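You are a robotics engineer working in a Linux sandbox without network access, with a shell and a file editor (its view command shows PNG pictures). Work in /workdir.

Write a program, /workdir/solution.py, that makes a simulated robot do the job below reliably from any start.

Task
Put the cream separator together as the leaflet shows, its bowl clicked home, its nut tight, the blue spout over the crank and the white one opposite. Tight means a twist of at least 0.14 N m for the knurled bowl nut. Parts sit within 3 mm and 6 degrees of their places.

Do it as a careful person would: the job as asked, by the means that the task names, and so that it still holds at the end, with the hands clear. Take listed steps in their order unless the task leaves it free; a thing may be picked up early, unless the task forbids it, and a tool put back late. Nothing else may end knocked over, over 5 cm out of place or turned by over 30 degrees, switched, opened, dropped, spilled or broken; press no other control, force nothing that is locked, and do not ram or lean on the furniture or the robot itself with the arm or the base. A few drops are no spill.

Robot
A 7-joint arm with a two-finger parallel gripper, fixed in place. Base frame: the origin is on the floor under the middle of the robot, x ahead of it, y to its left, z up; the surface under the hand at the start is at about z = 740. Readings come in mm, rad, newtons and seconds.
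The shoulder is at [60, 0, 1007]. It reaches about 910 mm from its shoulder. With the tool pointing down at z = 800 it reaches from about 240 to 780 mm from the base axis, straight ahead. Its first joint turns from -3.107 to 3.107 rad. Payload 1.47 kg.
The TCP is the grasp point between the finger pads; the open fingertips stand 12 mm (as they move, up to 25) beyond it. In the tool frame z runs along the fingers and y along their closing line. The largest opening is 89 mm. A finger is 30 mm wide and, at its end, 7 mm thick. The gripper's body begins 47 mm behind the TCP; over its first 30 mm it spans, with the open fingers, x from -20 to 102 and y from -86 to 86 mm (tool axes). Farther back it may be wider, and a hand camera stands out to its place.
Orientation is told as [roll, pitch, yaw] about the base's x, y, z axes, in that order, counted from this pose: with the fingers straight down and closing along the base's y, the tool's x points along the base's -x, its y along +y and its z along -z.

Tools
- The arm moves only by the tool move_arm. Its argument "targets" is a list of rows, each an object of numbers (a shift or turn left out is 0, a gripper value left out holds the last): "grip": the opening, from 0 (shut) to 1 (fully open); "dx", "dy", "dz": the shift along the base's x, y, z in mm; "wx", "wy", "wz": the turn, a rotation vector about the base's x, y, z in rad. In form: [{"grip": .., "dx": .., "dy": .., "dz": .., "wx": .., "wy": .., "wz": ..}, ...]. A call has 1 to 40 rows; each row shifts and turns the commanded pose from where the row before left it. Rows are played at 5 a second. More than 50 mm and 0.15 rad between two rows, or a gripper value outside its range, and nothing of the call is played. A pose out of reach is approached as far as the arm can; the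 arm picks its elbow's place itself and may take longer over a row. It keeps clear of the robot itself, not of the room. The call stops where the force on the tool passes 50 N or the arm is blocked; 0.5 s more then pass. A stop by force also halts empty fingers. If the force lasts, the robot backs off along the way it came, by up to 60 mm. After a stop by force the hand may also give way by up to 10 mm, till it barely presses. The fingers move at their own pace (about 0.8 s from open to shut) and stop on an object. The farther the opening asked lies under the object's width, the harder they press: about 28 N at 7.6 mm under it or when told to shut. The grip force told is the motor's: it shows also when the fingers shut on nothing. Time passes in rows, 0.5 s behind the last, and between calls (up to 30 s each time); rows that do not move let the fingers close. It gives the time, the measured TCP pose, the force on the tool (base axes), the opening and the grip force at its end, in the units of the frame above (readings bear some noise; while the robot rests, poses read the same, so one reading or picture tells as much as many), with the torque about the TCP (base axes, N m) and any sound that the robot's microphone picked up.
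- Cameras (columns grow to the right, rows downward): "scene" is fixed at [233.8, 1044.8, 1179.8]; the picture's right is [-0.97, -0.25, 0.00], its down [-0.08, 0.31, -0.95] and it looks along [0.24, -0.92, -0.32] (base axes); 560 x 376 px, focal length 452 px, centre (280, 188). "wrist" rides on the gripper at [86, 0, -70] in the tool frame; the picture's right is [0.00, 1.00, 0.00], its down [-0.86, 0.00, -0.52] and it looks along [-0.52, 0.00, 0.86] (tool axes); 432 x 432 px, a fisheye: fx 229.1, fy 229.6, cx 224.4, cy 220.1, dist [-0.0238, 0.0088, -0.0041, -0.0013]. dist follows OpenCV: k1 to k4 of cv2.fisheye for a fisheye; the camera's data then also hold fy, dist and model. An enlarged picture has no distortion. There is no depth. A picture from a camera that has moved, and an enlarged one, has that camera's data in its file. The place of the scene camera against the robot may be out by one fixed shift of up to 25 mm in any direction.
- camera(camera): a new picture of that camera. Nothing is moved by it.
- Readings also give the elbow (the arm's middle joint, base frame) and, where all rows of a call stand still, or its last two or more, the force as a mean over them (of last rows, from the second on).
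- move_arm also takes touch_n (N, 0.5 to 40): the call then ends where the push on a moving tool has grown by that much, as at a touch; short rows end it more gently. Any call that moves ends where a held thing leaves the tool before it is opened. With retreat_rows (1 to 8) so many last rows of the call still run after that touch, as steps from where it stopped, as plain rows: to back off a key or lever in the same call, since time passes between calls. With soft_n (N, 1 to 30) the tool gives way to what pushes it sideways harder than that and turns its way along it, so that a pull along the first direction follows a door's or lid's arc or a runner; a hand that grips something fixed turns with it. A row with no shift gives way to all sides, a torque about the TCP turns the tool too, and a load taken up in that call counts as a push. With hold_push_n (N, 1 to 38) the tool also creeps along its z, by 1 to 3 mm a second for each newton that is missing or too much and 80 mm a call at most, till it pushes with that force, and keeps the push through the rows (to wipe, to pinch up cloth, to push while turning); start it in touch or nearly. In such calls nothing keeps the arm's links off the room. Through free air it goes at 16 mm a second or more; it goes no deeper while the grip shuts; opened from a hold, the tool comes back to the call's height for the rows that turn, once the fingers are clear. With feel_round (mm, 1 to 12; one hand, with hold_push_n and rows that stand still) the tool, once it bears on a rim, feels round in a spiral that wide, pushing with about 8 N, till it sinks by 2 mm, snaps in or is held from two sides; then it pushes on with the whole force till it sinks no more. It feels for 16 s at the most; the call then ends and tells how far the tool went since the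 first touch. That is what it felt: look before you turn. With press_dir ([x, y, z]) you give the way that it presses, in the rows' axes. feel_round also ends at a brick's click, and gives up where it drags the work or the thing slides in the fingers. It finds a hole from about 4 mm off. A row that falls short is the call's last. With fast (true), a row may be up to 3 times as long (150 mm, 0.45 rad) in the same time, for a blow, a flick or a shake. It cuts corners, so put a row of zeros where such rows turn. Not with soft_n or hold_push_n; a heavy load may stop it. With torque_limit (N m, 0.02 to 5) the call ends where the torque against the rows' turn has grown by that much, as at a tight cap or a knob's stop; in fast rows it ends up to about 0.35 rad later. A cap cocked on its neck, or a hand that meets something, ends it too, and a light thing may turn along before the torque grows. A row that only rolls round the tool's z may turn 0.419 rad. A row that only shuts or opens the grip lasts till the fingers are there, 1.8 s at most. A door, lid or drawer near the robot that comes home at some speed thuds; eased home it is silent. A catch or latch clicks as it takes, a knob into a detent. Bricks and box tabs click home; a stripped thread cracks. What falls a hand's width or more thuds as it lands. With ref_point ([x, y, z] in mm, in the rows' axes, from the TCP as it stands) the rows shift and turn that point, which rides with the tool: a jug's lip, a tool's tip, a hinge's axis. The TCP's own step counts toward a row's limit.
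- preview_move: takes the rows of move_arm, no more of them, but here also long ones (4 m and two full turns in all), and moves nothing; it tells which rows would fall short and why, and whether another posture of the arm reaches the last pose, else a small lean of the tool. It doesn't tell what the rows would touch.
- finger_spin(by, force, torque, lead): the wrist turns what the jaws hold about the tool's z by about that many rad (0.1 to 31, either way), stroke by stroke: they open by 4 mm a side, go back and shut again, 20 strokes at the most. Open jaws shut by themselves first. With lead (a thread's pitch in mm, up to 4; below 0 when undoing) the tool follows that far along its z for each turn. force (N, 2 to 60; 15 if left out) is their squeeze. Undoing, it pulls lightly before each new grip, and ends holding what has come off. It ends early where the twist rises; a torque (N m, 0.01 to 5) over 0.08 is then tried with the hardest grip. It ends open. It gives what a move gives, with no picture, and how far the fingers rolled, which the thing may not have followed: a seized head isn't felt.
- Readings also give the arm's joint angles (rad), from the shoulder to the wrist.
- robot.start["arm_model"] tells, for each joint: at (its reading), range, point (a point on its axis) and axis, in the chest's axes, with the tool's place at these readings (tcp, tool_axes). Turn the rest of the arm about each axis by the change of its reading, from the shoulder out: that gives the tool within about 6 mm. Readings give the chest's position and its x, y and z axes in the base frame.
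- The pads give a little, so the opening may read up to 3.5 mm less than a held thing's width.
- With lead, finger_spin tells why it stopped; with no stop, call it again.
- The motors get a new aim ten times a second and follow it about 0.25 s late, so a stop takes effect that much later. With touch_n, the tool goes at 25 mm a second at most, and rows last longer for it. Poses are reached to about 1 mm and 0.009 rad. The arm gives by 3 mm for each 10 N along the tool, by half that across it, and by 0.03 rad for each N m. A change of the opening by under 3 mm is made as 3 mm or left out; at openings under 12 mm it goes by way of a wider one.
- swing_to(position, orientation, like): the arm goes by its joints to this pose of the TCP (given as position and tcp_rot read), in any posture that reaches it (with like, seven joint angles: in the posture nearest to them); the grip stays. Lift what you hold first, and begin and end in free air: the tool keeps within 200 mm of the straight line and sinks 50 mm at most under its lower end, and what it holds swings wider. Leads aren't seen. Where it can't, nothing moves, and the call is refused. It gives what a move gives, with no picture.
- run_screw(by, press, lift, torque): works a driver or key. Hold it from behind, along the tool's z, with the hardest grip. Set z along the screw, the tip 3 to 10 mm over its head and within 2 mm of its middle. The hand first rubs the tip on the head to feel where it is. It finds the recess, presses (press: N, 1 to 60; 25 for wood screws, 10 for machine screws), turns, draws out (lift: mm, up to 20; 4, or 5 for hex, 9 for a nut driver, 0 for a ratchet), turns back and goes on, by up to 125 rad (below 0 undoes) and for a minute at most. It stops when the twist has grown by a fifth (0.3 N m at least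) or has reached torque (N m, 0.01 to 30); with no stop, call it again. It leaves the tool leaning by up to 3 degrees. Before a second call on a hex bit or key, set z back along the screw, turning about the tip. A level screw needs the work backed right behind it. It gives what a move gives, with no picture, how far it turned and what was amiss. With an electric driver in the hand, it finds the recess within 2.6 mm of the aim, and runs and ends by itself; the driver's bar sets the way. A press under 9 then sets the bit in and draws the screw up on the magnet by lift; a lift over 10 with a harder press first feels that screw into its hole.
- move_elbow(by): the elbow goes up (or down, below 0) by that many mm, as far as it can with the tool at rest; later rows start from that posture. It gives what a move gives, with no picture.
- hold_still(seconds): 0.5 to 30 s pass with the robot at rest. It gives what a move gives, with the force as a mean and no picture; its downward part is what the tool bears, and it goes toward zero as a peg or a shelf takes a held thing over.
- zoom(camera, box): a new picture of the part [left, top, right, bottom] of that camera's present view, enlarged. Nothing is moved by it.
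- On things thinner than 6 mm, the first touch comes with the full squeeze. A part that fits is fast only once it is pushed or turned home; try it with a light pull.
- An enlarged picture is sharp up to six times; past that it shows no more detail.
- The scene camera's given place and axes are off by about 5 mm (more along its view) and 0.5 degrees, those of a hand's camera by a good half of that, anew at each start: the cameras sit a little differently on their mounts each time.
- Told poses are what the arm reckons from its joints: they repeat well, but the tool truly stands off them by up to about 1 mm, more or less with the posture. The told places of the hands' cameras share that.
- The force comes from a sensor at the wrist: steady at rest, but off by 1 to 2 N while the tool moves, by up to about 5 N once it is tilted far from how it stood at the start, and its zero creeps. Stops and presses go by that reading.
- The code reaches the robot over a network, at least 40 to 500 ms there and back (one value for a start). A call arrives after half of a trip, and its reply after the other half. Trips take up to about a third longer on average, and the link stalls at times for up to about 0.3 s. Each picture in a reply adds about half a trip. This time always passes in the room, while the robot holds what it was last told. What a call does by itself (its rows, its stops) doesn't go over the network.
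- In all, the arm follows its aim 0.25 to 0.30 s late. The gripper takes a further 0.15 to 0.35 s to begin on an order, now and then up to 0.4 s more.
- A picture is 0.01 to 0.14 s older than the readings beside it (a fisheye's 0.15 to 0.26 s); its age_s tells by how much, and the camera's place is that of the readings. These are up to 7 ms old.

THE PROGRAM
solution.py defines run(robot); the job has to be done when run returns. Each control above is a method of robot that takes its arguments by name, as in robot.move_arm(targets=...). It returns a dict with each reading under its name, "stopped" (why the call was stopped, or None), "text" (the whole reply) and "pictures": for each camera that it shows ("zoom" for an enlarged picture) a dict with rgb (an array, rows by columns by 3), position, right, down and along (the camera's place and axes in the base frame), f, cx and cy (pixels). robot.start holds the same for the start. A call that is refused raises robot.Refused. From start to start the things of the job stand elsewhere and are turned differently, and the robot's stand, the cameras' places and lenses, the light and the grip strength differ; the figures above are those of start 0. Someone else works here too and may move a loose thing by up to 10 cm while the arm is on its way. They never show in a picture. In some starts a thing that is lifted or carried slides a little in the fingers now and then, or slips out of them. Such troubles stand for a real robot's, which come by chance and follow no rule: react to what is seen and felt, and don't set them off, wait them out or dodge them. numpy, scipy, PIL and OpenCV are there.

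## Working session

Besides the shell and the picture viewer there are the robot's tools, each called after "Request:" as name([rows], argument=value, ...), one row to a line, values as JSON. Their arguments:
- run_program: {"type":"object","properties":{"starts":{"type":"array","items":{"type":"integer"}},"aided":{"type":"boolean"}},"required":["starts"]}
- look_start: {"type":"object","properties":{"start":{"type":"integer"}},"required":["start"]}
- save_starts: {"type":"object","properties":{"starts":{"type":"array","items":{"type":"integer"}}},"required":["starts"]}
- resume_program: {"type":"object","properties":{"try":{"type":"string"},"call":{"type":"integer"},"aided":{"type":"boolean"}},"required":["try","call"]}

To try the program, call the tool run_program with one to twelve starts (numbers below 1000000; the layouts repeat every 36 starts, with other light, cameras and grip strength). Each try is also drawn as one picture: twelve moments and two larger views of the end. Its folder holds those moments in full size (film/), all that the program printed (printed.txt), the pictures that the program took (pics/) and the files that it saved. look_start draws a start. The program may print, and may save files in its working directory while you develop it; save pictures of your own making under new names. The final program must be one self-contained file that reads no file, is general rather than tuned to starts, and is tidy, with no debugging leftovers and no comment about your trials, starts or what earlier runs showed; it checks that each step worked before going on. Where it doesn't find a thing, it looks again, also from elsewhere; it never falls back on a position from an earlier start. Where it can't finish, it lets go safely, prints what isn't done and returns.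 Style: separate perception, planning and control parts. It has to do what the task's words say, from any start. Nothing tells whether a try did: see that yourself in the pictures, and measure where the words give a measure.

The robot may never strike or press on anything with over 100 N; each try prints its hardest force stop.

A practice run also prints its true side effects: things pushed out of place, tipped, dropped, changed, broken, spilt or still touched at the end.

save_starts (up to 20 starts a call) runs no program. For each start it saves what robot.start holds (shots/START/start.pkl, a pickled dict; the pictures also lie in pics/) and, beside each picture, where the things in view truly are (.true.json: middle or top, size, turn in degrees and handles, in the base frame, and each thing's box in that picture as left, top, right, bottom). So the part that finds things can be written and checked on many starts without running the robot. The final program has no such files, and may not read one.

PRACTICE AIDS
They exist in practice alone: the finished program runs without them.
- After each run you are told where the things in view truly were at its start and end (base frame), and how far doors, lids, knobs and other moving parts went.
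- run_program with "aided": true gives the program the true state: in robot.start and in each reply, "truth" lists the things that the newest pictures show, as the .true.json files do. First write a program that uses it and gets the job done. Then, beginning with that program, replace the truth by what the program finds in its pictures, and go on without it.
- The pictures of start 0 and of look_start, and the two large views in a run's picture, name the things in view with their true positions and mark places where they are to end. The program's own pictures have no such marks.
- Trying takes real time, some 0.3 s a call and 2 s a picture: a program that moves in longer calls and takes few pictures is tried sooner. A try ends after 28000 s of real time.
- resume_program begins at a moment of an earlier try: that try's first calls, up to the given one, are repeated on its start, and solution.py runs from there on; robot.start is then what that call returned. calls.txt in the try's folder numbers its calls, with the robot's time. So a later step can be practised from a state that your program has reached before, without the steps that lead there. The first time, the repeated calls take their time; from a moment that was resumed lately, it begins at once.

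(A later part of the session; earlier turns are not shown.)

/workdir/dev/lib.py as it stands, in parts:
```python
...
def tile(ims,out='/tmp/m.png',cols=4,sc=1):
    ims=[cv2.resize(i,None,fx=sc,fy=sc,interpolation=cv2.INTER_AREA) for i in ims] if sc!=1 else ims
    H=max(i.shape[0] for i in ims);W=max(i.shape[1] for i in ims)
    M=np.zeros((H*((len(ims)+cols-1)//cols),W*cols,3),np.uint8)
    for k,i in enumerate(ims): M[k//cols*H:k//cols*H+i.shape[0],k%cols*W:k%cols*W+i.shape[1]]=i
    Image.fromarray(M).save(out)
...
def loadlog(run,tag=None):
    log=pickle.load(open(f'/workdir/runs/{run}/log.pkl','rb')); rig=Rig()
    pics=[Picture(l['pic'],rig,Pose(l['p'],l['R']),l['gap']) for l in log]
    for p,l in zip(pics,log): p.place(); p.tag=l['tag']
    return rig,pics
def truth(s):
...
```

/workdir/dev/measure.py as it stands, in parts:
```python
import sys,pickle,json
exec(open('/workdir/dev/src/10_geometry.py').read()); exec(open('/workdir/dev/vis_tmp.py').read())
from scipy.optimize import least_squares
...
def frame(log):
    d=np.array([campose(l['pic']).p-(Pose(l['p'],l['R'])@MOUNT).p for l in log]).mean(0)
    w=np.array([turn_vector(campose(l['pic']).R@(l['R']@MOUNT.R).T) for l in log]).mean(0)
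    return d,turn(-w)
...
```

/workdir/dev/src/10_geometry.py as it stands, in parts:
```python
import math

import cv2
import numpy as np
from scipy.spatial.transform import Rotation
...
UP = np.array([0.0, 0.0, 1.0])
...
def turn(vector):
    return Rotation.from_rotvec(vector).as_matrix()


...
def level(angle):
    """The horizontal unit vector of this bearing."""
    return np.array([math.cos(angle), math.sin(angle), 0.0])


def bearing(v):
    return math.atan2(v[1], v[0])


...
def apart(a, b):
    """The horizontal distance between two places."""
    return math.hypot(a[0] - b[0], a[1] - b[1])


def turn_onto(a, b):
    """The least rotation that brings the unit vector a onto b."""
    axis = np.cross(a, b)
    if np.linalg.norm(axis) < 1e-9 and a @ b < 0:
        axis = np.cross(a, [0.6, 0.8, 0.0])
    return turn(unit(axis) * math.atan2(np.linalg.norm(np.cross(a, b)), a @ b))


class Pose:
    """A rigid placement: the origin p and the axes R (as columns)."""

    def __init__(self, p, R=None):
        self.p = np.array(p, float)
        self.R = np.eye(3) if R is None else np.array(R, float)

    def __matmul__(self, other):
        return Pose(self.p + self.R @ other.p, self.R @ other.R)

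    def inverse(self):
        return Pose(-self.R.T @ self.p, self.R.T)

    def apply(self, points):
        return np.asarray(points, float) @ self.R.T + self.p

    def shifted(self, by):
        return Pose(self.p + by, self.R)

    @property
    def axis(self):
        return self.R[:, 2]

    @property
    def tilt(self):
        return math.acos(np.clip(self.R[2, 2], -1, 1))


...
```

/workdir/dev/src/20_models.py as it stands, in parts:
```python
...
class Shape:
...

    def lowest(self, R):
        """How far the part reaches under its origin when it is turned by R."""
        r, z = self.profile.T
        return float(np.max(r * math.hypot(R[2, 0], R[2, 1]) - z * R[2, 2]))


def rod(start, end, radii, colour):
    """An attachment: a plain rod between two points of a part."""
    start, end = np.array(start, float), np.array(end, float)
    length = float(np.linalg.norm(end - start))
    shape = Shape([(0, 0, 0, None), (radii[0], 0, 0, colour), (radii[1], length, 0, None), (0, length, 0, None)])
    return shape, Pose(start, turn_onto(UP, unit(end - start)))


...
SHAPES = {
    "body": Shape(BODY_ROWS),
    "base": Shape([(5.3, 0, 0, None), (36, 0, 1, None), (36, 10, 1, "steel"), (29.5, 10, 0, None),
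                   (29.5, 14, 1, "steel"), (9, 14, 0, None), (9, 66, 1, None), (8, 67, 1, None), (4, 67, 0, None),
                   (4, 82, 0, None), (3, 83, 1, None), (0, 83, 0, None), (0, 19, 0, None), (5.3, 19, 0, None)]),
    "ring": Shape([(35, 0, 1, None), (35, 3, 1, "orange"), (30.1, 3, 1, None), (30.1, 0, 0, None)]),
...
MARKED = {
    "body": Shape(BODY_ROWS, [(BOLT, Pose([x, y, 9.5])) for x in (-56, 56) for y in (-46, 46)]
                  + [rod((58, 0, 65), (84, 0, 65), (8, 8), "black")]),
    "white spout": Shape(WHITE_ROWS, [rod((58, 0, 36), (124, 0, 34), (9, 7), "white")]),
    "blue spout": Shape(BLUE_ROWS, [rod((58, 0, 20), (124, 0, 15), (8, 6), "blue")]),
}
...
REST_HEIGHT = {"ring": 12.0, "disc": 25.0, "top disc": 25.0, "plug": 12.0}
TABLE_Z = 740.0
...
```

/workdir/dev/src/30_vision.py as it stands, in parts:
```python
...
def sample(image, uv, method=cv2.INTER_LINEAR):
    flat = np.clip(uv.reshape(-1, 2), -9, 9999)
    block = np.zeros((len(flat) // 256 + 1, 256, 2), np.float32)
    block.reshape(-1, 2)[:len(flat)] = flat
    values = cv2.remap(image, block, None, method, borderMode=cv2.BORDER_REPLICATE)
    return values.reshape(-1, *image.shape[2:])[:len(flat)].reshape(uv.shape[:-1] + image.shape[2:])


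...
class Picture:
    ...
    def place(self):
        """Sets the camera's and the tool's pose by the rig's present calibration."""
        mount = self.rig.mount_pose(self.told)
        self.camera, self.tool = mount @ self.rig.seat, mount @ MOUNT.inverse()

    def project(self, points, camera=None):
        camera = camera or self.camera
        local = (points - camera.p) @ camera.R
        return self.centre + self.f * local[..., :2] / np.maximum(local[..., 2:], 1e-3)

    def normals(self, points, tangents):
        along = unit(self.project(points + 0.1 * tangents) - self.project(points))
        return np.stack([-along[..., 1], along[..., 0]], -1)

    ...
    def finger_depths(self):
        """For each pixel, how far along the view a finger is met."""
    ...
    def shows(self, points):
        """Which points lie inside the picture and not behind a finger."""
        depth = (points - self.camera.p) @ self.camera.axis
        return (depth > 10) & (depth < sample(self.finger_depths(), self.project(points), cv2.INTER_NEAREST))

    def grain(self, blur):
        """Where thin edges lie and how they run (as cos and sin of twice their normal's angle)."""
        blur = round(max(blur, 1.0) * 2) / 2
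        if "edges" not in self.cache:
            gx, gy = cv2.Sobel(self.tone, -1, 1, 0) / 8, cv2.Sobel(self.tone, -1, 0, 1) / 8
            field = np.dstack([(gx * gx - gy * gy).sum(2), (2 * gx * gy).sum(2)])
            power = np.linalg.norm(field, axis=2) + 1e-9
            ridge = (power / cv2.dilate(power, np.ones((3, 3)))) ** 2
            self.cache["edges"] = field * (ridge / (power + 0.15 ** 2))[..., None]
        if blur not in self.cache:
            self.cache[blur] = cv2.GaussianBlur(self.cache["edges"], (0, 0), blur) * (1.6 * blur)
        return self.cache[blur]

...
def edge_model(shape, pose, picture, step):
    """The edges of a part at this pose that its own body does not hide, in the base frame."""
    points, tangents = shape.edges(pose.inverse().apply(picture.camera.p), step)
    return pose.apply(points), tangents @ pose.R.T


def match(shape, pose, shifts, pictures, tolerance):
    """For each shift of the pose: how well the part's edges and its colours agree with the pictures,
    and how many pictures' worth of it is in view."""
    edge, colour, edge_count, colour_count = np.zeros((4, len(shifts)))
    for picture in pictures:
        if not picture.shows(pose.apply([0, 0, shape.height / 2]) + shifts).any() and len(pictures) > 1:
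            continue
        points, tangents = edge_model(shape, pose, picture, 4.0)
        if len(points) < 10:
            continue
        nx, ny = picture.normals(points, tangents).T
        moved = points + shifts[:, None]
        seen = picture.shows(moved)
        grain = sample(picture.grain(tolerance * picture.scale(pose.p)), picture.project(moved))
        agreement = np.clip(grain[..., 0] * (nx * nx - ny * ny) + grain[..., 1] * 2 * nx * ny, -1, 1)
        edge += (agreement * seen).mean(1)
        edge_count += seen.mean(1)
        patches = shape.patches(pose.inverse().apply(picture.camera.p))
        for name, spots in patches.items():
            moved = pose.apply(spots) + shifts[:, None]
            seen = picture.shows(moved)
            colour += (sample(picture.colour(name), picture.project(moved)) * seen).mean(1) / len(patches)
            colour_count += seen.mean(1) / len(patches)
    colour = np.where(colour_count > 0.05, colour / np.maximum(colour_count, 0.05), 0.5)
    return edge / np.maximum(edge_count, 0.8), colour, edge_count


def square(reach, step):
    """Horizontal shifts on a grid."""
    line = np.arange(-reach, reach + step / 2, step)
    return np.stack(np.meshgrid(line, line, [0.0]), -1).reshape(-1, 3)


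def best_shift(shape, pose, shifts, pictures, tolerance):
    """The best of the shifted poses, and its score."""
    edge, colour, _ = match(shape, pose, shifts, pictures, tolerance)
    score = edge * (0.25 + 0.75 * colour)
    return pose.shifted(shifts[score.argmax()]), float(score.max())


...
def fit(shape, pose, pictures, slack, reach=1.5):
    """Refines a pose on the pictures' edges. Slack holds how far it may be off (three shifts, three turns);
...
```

View /tmp/m.png

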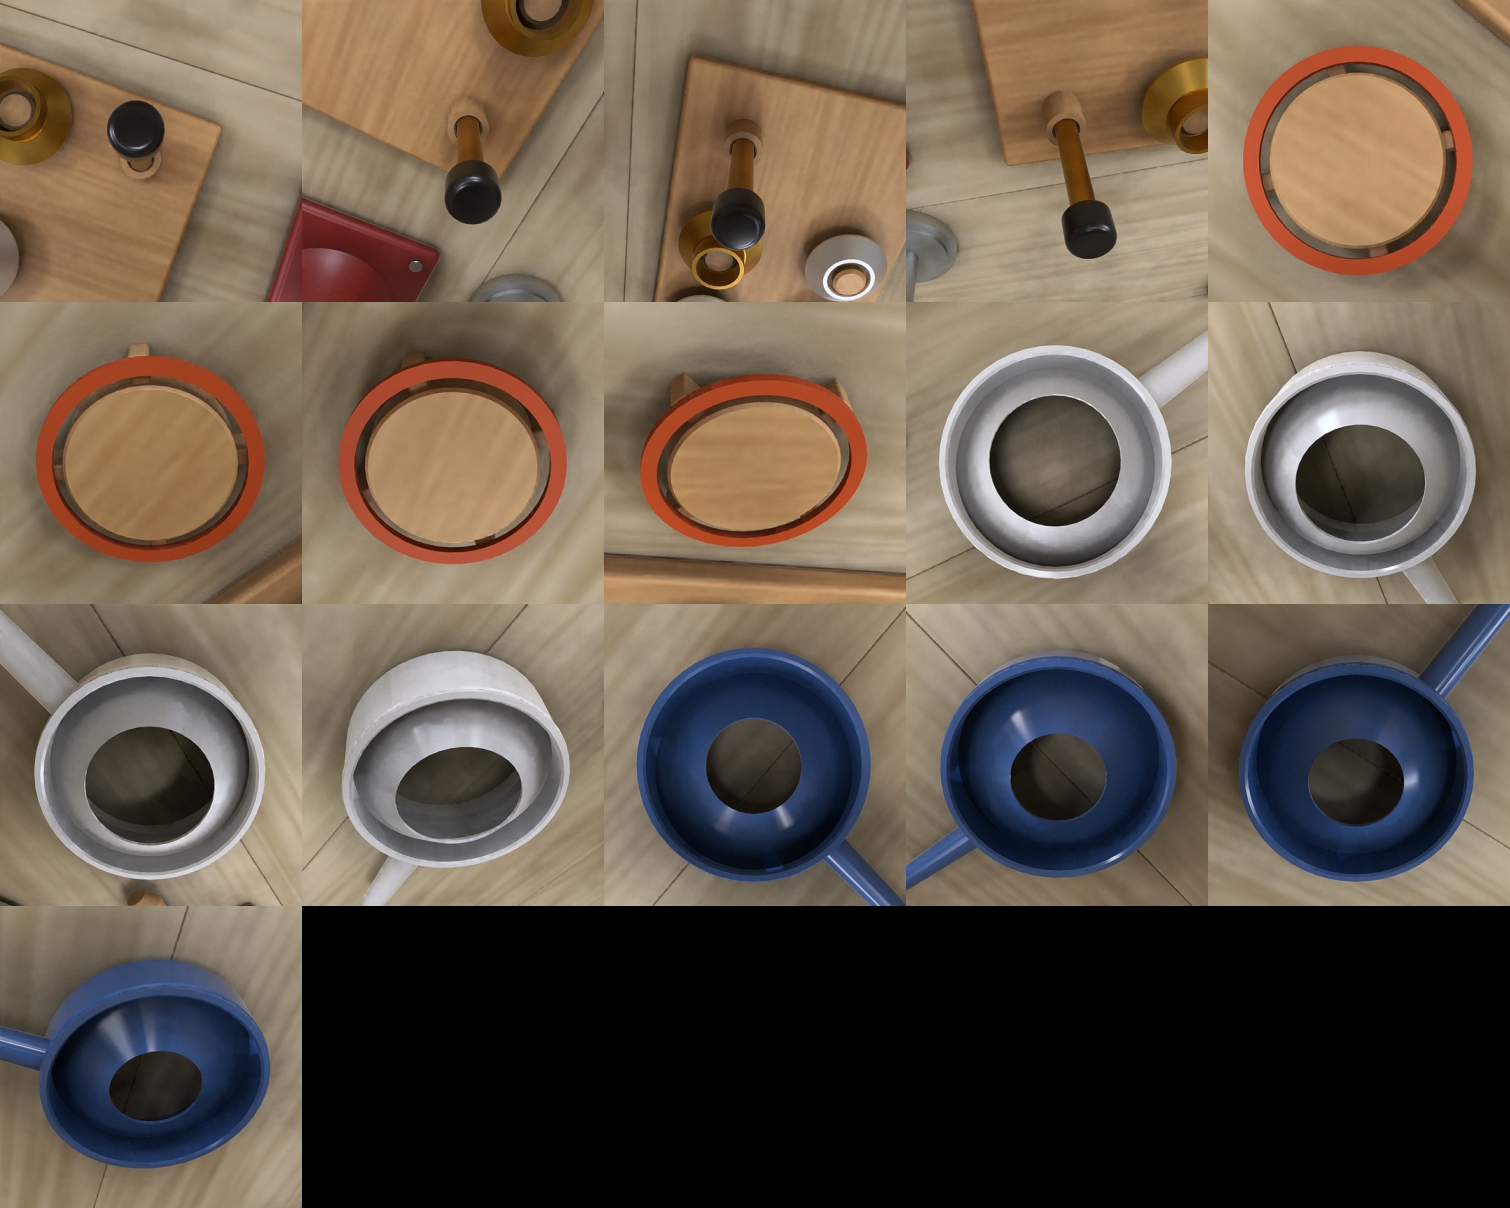

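```bash
cd /workdir; python3 - <<'E'
s=open('dev/src/10_geometry.py').read()
s=s.replace("import math\n","import math\nimport time\nfrom collections import Counter, namedtuple\n")
s=s.replace('''    @property
    def axis(self):''','''    def turned(self, rotation):
        """The same place with the axes turned by a rotation of the base frame."""
        return Pose(self.p, rotation @ self.R)

    @property
    def axis(self):''')
open('dev/src/10_geometry.py','w').write(s)

s=open('dev/src/20_models.py').read()
s=s.replace('''    def lowest(self, R):''','''    def distance(self, points):
        """How far points (in the part's frame) lie from the part; below zero inside it."""
        start, along = self.profile[:-1], np.diff(self.profile, axis=0)
        offset = np.c_[np.hypot(points[:, 0], points[:, 1]), points[:, 2]][:, None] - start
        share = np.clip((offset * along).sum(2) / (along ** 2).sum(1), 0, 1)
        distance = np.linalg.norm(offset - share[..., None] * along, axis=2).min(1)
        across = offset[..., 1] / (along[:, 1] + 1e-9)
        crossings = ((across >= 0) & (across < 1) & (across * along[:, 0] > offset[..., 0])).sum(1)
        distance = np.where(crossings % 2, -distance, distance)
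        for shape, pose in self.attachments:
            distance = np.minimum(distance, shape.distance(pose.inverse().apply(points)))
        return distance

    def skin(self):
        """Points spread over the part's rims."""
        a = np.linspace(0, 2 * math.pi, 16, endpoint=False)
        points = [np.c_[r * np.cos(a), r * np.sin(a), np.full(16, z)] for r, z in self.profile[:-1] if r > 0]
        return np.vstack(points + [pose.apply(shape.skin()) for shape, pose in self.attachments])

    def lowest(self, R):''')
s=s.replace('''def rod(start, end, radii, colour):''','''class Block:
    """A box that stands on its origin, as an obstacle."""

    def __init__(self, length, width, height):
        self.half = np.array([length, width, height]) / 2

    def distance(self, points):
        beyond = np.abs(points - UP * self.half[2]) - self.half
        return np.linalg.norm(np.maximum(beyond, 0), axis=1) + np.minimum(beyond.max(1), 0)


def rod(start, end, radii, colour):''')
open('dev/src/20_models.py','w').write(s)

s=open('dev/src/30_vision.py').read()
s=s.replace('''    def grain(self, blur):''','''    def probe(self, image, points, shifts):
        """An image's values at the points (columns) under each of the shifts (rows), and which are in view."""
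        own, moved = np.float32((points - self.camera.p) @ self.camera.R), np.float32(shifts @ self.camera.R)
        x, y, depth = (np.add.outer(moved[:, k], own[:, k]) for k in range(3))
        scale = np.float32(self.f) / np.maximum(depth, np.float32(10))
        u, v = x * scale + np.float32(self.centre[0]), y * scale + np.float32(self.centre[1])
        seen = (depth > 10) & (depth < cv2.remap(self.finger_depths(), u, v, cv2.INTER_NEAREST))
        return cv2.remap(image, u, v, cv2.INTER_LINEAR), seen

    def grain(self, blur):''')
s=s.replace('''        nx, ny = picture.normals(points, tangents).T
        moved = points + shifts[:, None]
        seen = picture.shows(moved)
        grain = sample(picture.grain(tolerance * picture.scale(pose.p)), picture.project(moved))
''','''        nx, ny = np.float32(picture.normals(points, tangents).T)
        grain, seen = picture.probe(picture.grain(tolerance * picture.scale(pose.p)), points, shifts)
''')
s=s.replace('''            moved = pose.apply(spots) + shifts[:, None]
            seen = picture.shows(moved)
            colour += (sample(picture.colour(name), picture.project(moved)) * seen).mean(1) / len(patches)
''','''            likeness, seen = picture.probe(picture.colour(name), pose.apply(spots), shifts)
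            colour += (likeness * seen).mean(1) / len(patches)
''')
s=s.replace("edge_model(shape, pose, picture, 4.0)","edge_model(shape, pose, picture, max(3.0, 2.5 * tolerance))")
open('dev/src/30_vision.py','w').write(s)
E
cat > dev/src/40_survey.py <<'E'


# ======================================================================== perception: finding things on the table

Thing = namedtuple("Thing", "kind pose score")

LEAST_SCORE = 0.13
LEANS = [turn(angle * level(k * math.pi / 5)) for angle in (0.22, 0.38) for k in range(10)]


def work_area(step):
    """Places on the table that the arm can serve."""
    x, y = np.meshgrid(np.arange(220, 960, step), np.arange(-720, 760, step))
    return np.c_[x.ravel(), y.ravel(), np.full(x.size, TABLE_Z)]


def learn_wood(picture):
    """Notes the commonest tint over the work area, which is the bare table's."""
    places = work_area(6.0)
    places = places[picture.shows(places) & (places[:, 0] > 340) & (np.abs(places[:, 1]) < 560)]
    tints = sample(picture.tints(), picture.project(places))
    warm = tints[(tints[:, 0] - tints[:, 1] > 0.15) & (tints[:, 2] > 4.2)]
    if len(warm) > 300:
        picture.rig.woods.append(np.median(warm, axis=0))


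def resting(shape, R, floor, place):
    """The pose of a part that is turned by R and rests at the floor's height, its middle over this place."""
    middle = R @ [0, 0, shape.height / 2]
    return Pose([place[0] - middle[0], place[1] - middle[1], floor + shape.lowest(R)], R)


def middle_of(thing):
    return thing.pose.apply([0, 0, SHAPES[thing.kind].height / 2])


def search(kind, R, floor, pictures, places, step, count):
    """Tries a part, turned by R and resting at the floor's height, at the places; gives the best few."""
    shape, found, peaks = SHAPES[kind], [], []
    cells = np.floor(places[:, :2] / 70).astype(int) @ [1000, 1]
    for cell in np.unique(cells):
        members = places[cells == cell]
        middle = members.mean(0)
        found.append(best_shift(shape, resting(shape, R, floor, middle), members - middle, pictures, 0.6 * step))
    for pose, score in sorted(found, key=lambda entry: -entry[1]):
        if score > 0.04 and len(peaks) < count and all(apart(pose.p, other.pose.p) > 15 for other in peaks):
            peaks.append(Thing(kind, *best_shift(shape, pose, square(step + 1, 1.0), pictures, 1.0)))
    return peaks


def best_lean(thing, pictures):
    """The same part propped up on something low at one side, where that fits the pictures better."""
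    shape = SHAPES[thing.kind]
    tries = [best_shift(shape, resting(shape, R, TABLE_Z, middle_of(thing)), square(12, 2.0), pictures, 1.2)
             for R in LEANS]
    pose, _ = max(tries, key=lambda entry: entry[1])
    pose, _ = fit(shape, pose, pictures, [3, 3, 1, 0.1, 0.1, 0])
    pose, score = best_shift(shape, pose, square(1, 1.0), pictures, 1.0)
    return Thing(thing.kind, pose, score) if score > 1.1 * thing.score and pose.tilt > 0.08 else thing


def with_turn(thing, pictures):
    """The same thing with its crank or tube turned as the pictures show."""
    marks = MARKED.get(thing.kind)
    if marks is None:
        return thing
    scores, turns = [], np.linspace(-math.pi, math.pi, 180, endpoint=False)
    for angle in turns:
        pose = Pose(thing.pose.p, turn_onto(UP, thing.pose.axis) @ turn(UP * angle))
        edge, colour, _ = np.mean([match(shape, pose @ at, np.zeros((1, 3)), pictures, 1.5)
                                   for shape, at in marks.attachments], axis=0)
        scores.append(edge + 0.5 * colour)
    pose = Pose(thing.pose.p, turn_onto(UP, thing.pose.axis) @ turn(UP * turns[np.argmax(scores)]))
    return thing._replace(pose=fit(marks, pose, pictures, [1, 1, 0.5, 0, 0, 0.05])[0])


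def overlap(a, b):
    return apart(middle_of(a), middle_of(b)) < max(SHAPES[a.kind].radius, SHAPES[b.kind].radius)


def choose(candidates, wanted, known):
    """The best candidates that overlap neither each other nor known things, as many of a kind as are wanted."""
    chosen = []
    for thing in sorted(candidates, key=lambda thing: -thing.score):
        room = wanted[thing.kind] - sum(other.kind == thing.kind for other in chosen)
        if room > 0 and thing.score > LEAST_SCORE and not any(overlap(thing, other) for other in chosen + known):
            chosen.append(thing)
    return chosen


def survey(pictures, wanted, known=()):
    """Finds the wanted things (a count for each kind) in the pictures, beside those that are known."""
    places, known, candidates = work_area(5.0), list(known), []
    places = places[np.any([picture.shows(places) for picture in pictures], axis=0)]
    for kind in wanted:
        floor = TABLE_Z + REST_HEIGHT.get(kind, 0)
        candidates += search(kind, np.eye(3), floor, pictures, places, 5.0, 24 if kind == "carrier" else 14)
    others = choose([thing for thing in candidates if thing.kind != "carrier"], wanted, known)
    free = [thing for thing in candidates
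            if thing.kind == "carrier" and not any(overlap(thing, other) for other in others + known)]
    candidates += [best_lean(thing, pictures) for thing in sorted(free, key=lambda thing: -thing.score)[:4]]
    return [with_turn(thing, pictures) for thing in choose(candidates, wanted, known)]
E
cat > /tmp/t.py <<'E'
exec(open('dev/lib.py').read())
import sys
for s in map(int,sys.argv[1:]):
    rig,pics=loadlog(f'008_start{s}'); t0=time.time()
    for p in pics: learn_wood(p)
    T=truth(s)
    want=Counter({k:1 for k in SHAPES if k!='jug'}); want['disc']=7
    F=survey(pics,want)
    def lab(f):
        m=min(T,key=lambda t:apart(t[1],middle_of(f))); d=apart(m[1],middle_of(f))
        x=''
        if f.kind in MARKED: x=' yaw%.0f'%math.degrees(bearing(f.pose.R[:,0]))+('/%.0f'%m[2]['yaw'] if d<45 else '')
        if f.pose.tilt>0.01: x+=' tilt%.0f'%math.degrees(f.pose.tilt)
        return (('*' if m[0]==f.kind else m[0][:4])+'%.0f'%d if d<45 else '%d,%d'%tuple(f.pose.p[:2]))+x
    print(s,'%.0fs'%(time.time()-t0),'missing',want-Counter(f.kind for f in F),' '.join('%s %.2f(%s)'%(f.kind[:5],f.score,lab(f)) for f in F),flush=True)
    pickle.dump([(f.kind,f.pose.p,f.pose.R) for f in F],open(f'/tmp/found{s}.pkl','wb'))
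E
export OMP_NUM_THREADS=1; (python3 /tmp/t.py 0 1 2 3 4 > /tmp/a.txt &  python3 /tmp/t.py 5 6 7 8 9 > /tmp/b.txt; wait); cat /tmp/a.txt /tmp/b.txt
```

```text
0 14s missing Counter() ring 0.56(*2) blue  0.54(*2 yaw175/175) white 0.51(*2 yaw-78/102) top d 0.48(*2) tank 0.47(*2) nut 0.46(789,298) chamb 0.45(*1) disc 0.45(*2) float 0.45(*2) disc 0.44(*2) disc 0.43(*2) disc 0.43(*2) hood 0.41(*2) base 0.41(661,40) disc 0.41(*2) disc 0.38(*2) disc 0.38(*2) body 0.33(527,1 yaw-87) plug 0.31(560,166) carri 0.30(*2)
1 13s missing Counter() ring 0.55(*3) float 0.55(*4) blue  0.52(*3 yaw-19/-19) nut 0.50(690,302) white 0.50(*3 yaw-116/63) tank 0.48(*4) top d 0.47(*3) chamb 0.44(*3) base 0.43(403,-19) disc 0.41(*3) disc 0.41(*3) disc 0.40(*3) disc 0.39(*3) disc 0.38(*2) disc 0.37(*3) body 0.35(528,-48 yaw-90) disc 0.33(*2) hood 0.32(*2) plug 0.29(587,103) carri 0.20(707,-311)
2 14s missing Counter() ring 0.60(*4) white 0.53(*4 yaw-154/26) nut 0.52(609,524) blue  0.50(*4 yaw-75/-74) float 0.43(*6) base 0.41(441,144) chamb 0.41(*5) disc 0.40(*2) disc 0.40(*4) disc 0.39(*4) tank 0.38(*3) disc 0.37(*3) body 0.37(586,-1 yaw-96) top d 0.36(*3) disc 0.36(*3) hood 0.35(*3) disc 0.34(*4) disc 0.31(*3) carri 0.29(*3 tilt13) plug 0.21(658,143)
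3 14s missing Counter() ring 0.61(*5) blue  0.57(*5 yaw-96/-96) white 0.51(*5 yaw101/-79) nut 0.50(770,181) top d 0.45(*5) tank 0.44(*5) disc 0.44(*5) chamb 0.44(*4) disc 0.43(*5) float 0.43(*5) disc 0.42(*5) disc 0.40(*5) base 0.35(474,5) disc 0.32(*5) hood 0.32(*5) body 0.32(629,-95 yaw-89) disc 0.31(*5) carri 0.28(*5) disc 0.22(885,-322) plug 0.20(683,68)
4 13s missing Counter() ring 0.64(*1) white 0.58(*2 yaw-67/113) float 0.57(*0) tank 0.52(*0) blue  0.51(*1 yaw-8/-9) nut 0.49(611,522) top d 0.47(*1) disc 0.42(*0) base 0.42(417,108) disc 0.42(*1) disc 0.42(*1) hood 0.39(*1) disc 0.39(*1) disc 0.39(*1) chamb 0.38(*3) body 0.37(579,-48 yaw-89) disc 0.37(*1) disc 0.35(*1) carri 0.27(*0) plug 0.26(632,94)
5 13s missing Counter() blue  0.53(*2 yaw-3/-3) body 0.47(526,46 yaw-90) ring 0.43(*2) float 0.42(*8) white 0.39(*3 yaw43/-137) base 0.35(352,85) top d 0.34(*2) disc 0.34(*3) chamb 0.34(*4) tank 0.33(*4) nut 0.32(421,552) disc 0.32(*4) disc 0.32(*3) disc 0.32(*4) disc 0.28(*2) disc 0.26(*1) hood 0.24(*4) disc 0.24(781,-194) carri 0.22(disc6 tilt12) plug 0.15(225,258)
6 13s missing Counter() ring 0.62(*4) white 0.57(*5 yaw-8/172) blue  0.52(*4 yaw51/51) nut 0.51(734,313) float 0.50(*3) base 0.46(352,96) tank 0.46(*4) disc 0.44(*5) body 0.43(575,-48 yaw-89) chamb 0.42(*3) disc 0.41(*5) disc 0.40(*4) top d 0.37(*5) disc 0.34(*5) hood 0.34(*4) disc 0.34(*5) disc 0.34(830,-380) disc 0.33(*6) plug 0.28(609,99) carri 0.22(disc4)
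7 14s missing Counter() ring 0.61(*3) top d 0.52(*2) white 0.51(*2 yaw-43/138) nut 0.51(341,463) blue  0.50(*4 yaw174/174) float 0.49(*2) tank 0.45(*2) disc 0.44(*2) disc 0.42(*2) disc 0.42(*2) base 0.41(404,251) disc 0.40(*2) body 0.40(531,101 yaw-91) disc 0.38(*2) chamb 0.38(*4) disc 0.38(*1) hood 0.37(*2) disc 0.37(*2) plug 0.30(589,265) carri 0.27(*3)
8 14s missing Counter() ring 0.57(*2) blue  0.52(*4 yaw83/83) float 0.47(*4) top d 0.45(*2) nut 0.45(340,469) white 0.44(*4 yaw-169/11) tank 0.42(*4) chamb 0.37(*4) base 0.37(353,175) disc 0.36(*3) disc 0.36(*3) disc 0.34(*3) hood 0.34(*4) disc 0.33(*1) disc 0.33(*4) body 0.32(524,51 yaw-89) disc 0.32(*3) disc 0.28(*3) carri 0.24(*4) plug 0.19(575,181)
9 13s missing Counter() float 0.57(*2) ring 0.57(*1) white 0.48(*1 yaw102/-77) blue  0.48(*1 yaw56/56) nut 0.48(403,672) top d 0.45(*1) chamb 0.40(*2) disc 0.39(*0) disc 0.39(*1) base 0.38(364,95) disc 0.36(*0) disc 0.36(*1) tank 0.35(*1) disc 0.35(*0) disc 0.34(*0) hood 0.34(*1) body 0.33(533,95 yaw-94) disc 0.33(*0) carri 0.30(*1) plug 0.21(558,250)
```

```bash
cd /workdir; cat > /tmp/t2.py <<'E'
exec(open('dev/lib.py').read())
ims=[]
for s in range(10):
    rig,pics=loadlog(f'008_start{s}')
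    x,y=np.meshgrid(np.arange(1100,200,-3.),np.arange(850,-850,-3.),indexing='ij'); P=np.stack([x,y,0*x+740],-1)
    best=np.full(x.shape,1e9); im=np.zeros(x.shape+(3,),np.uint8)
    for p in pics:
        d=np.hypot(x-p.camera.p[0],y-p.camera.p[1]); ok=p.shows(P)&(d<best)
        im[ok]=sample(p.rgb,p.project(P))[ok]; best[ok]=d[ok]
    for k in range(300,1100,100): im[(1100-k)//3,::6]=(0,255,0)
    for k in range(-800,801,200): im[::6,(850-k)//3]=(0,255,0)
    ims.append(im)
tile(ims,'/tmp/m.png',3)
E
python3 /tmp/t2.py
```

```text
(no output)
```

View /tmp/m.png

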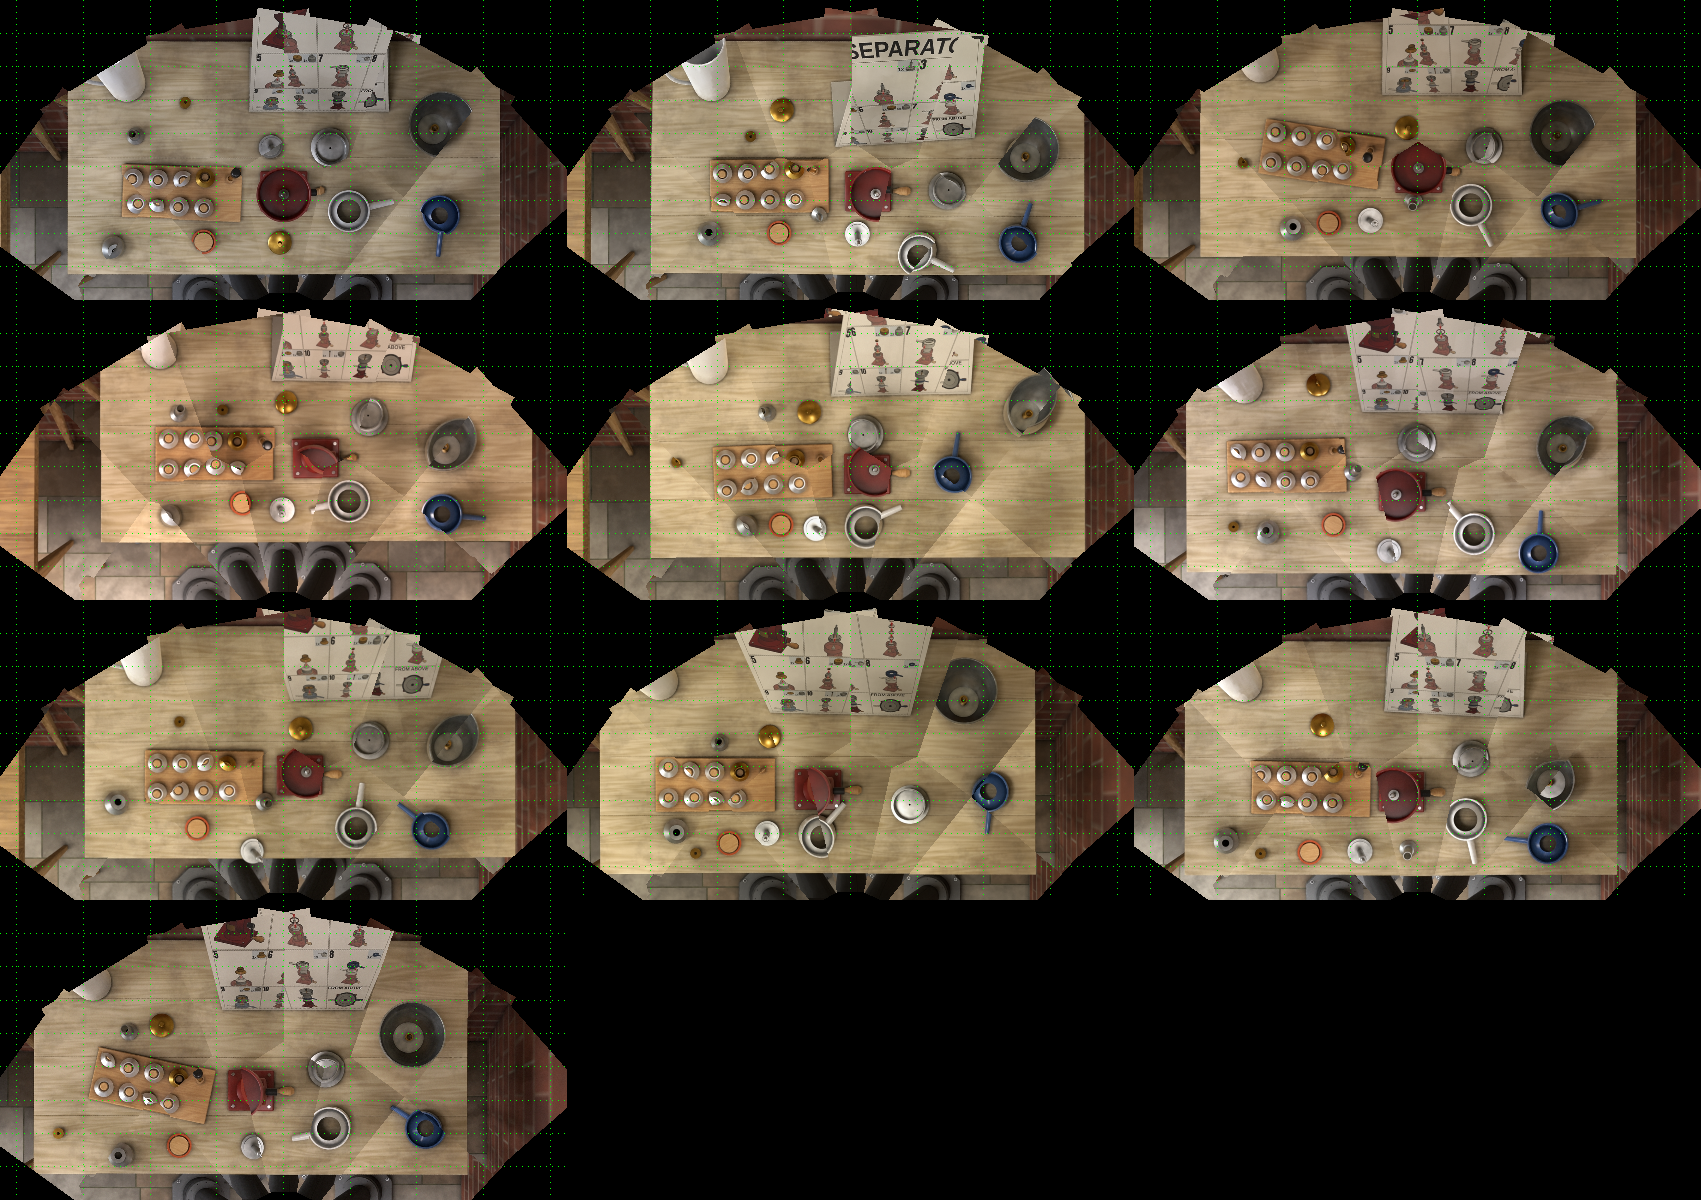

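```bash
cd /workdir
cat > /tmp/t2.py <<'E'
exec(open('dev/lib.py').read())
ims=[]
for s in (0,1,3,5,7,9):
    rig,pics=loadlog(f'008_start{s}')
    for p in pics: learn_wood(p)
    w=np.median(rig.woods,0)
    x,y=np.meshgrid(np.arange(1100,200,-3.),np.arange(850,-850,-3.),indexing='ij'); P=np.stack([x,y,0*x+740],-1)
    best=np.full(x.shape,1e9); im=np.zeros(x.shape+(3,)); bare=np.zeros(x.shape)
    for p in pics:
        d=np.hypot(x-p.camera.p[0],y-p.camera.p[1]); sh=p.shows(P); ok=sh&(d<best)
        im[ok]=sample(p.tints()-w,p.project(P))[ok]; best[ok]=d[ok]
        bare=np.maximum(bare,sh*sample(p.colour('wood'),p.project(P)))
    f=lambda v: cv2.applyColorMap(np.clip(128+v*400,0,255).astype(np.uint8),cv2.COLORMAP_JET)[...,::-1]
    ims+=[f(im[...,0]),f(im[...,1]),np.dstack([bare*255]*3).astype(np.uint8)]
tile(ims,'/tmp/m.png',3,0.85)
E
python3 /tmp/t2.py
```

```text
(no output)
```

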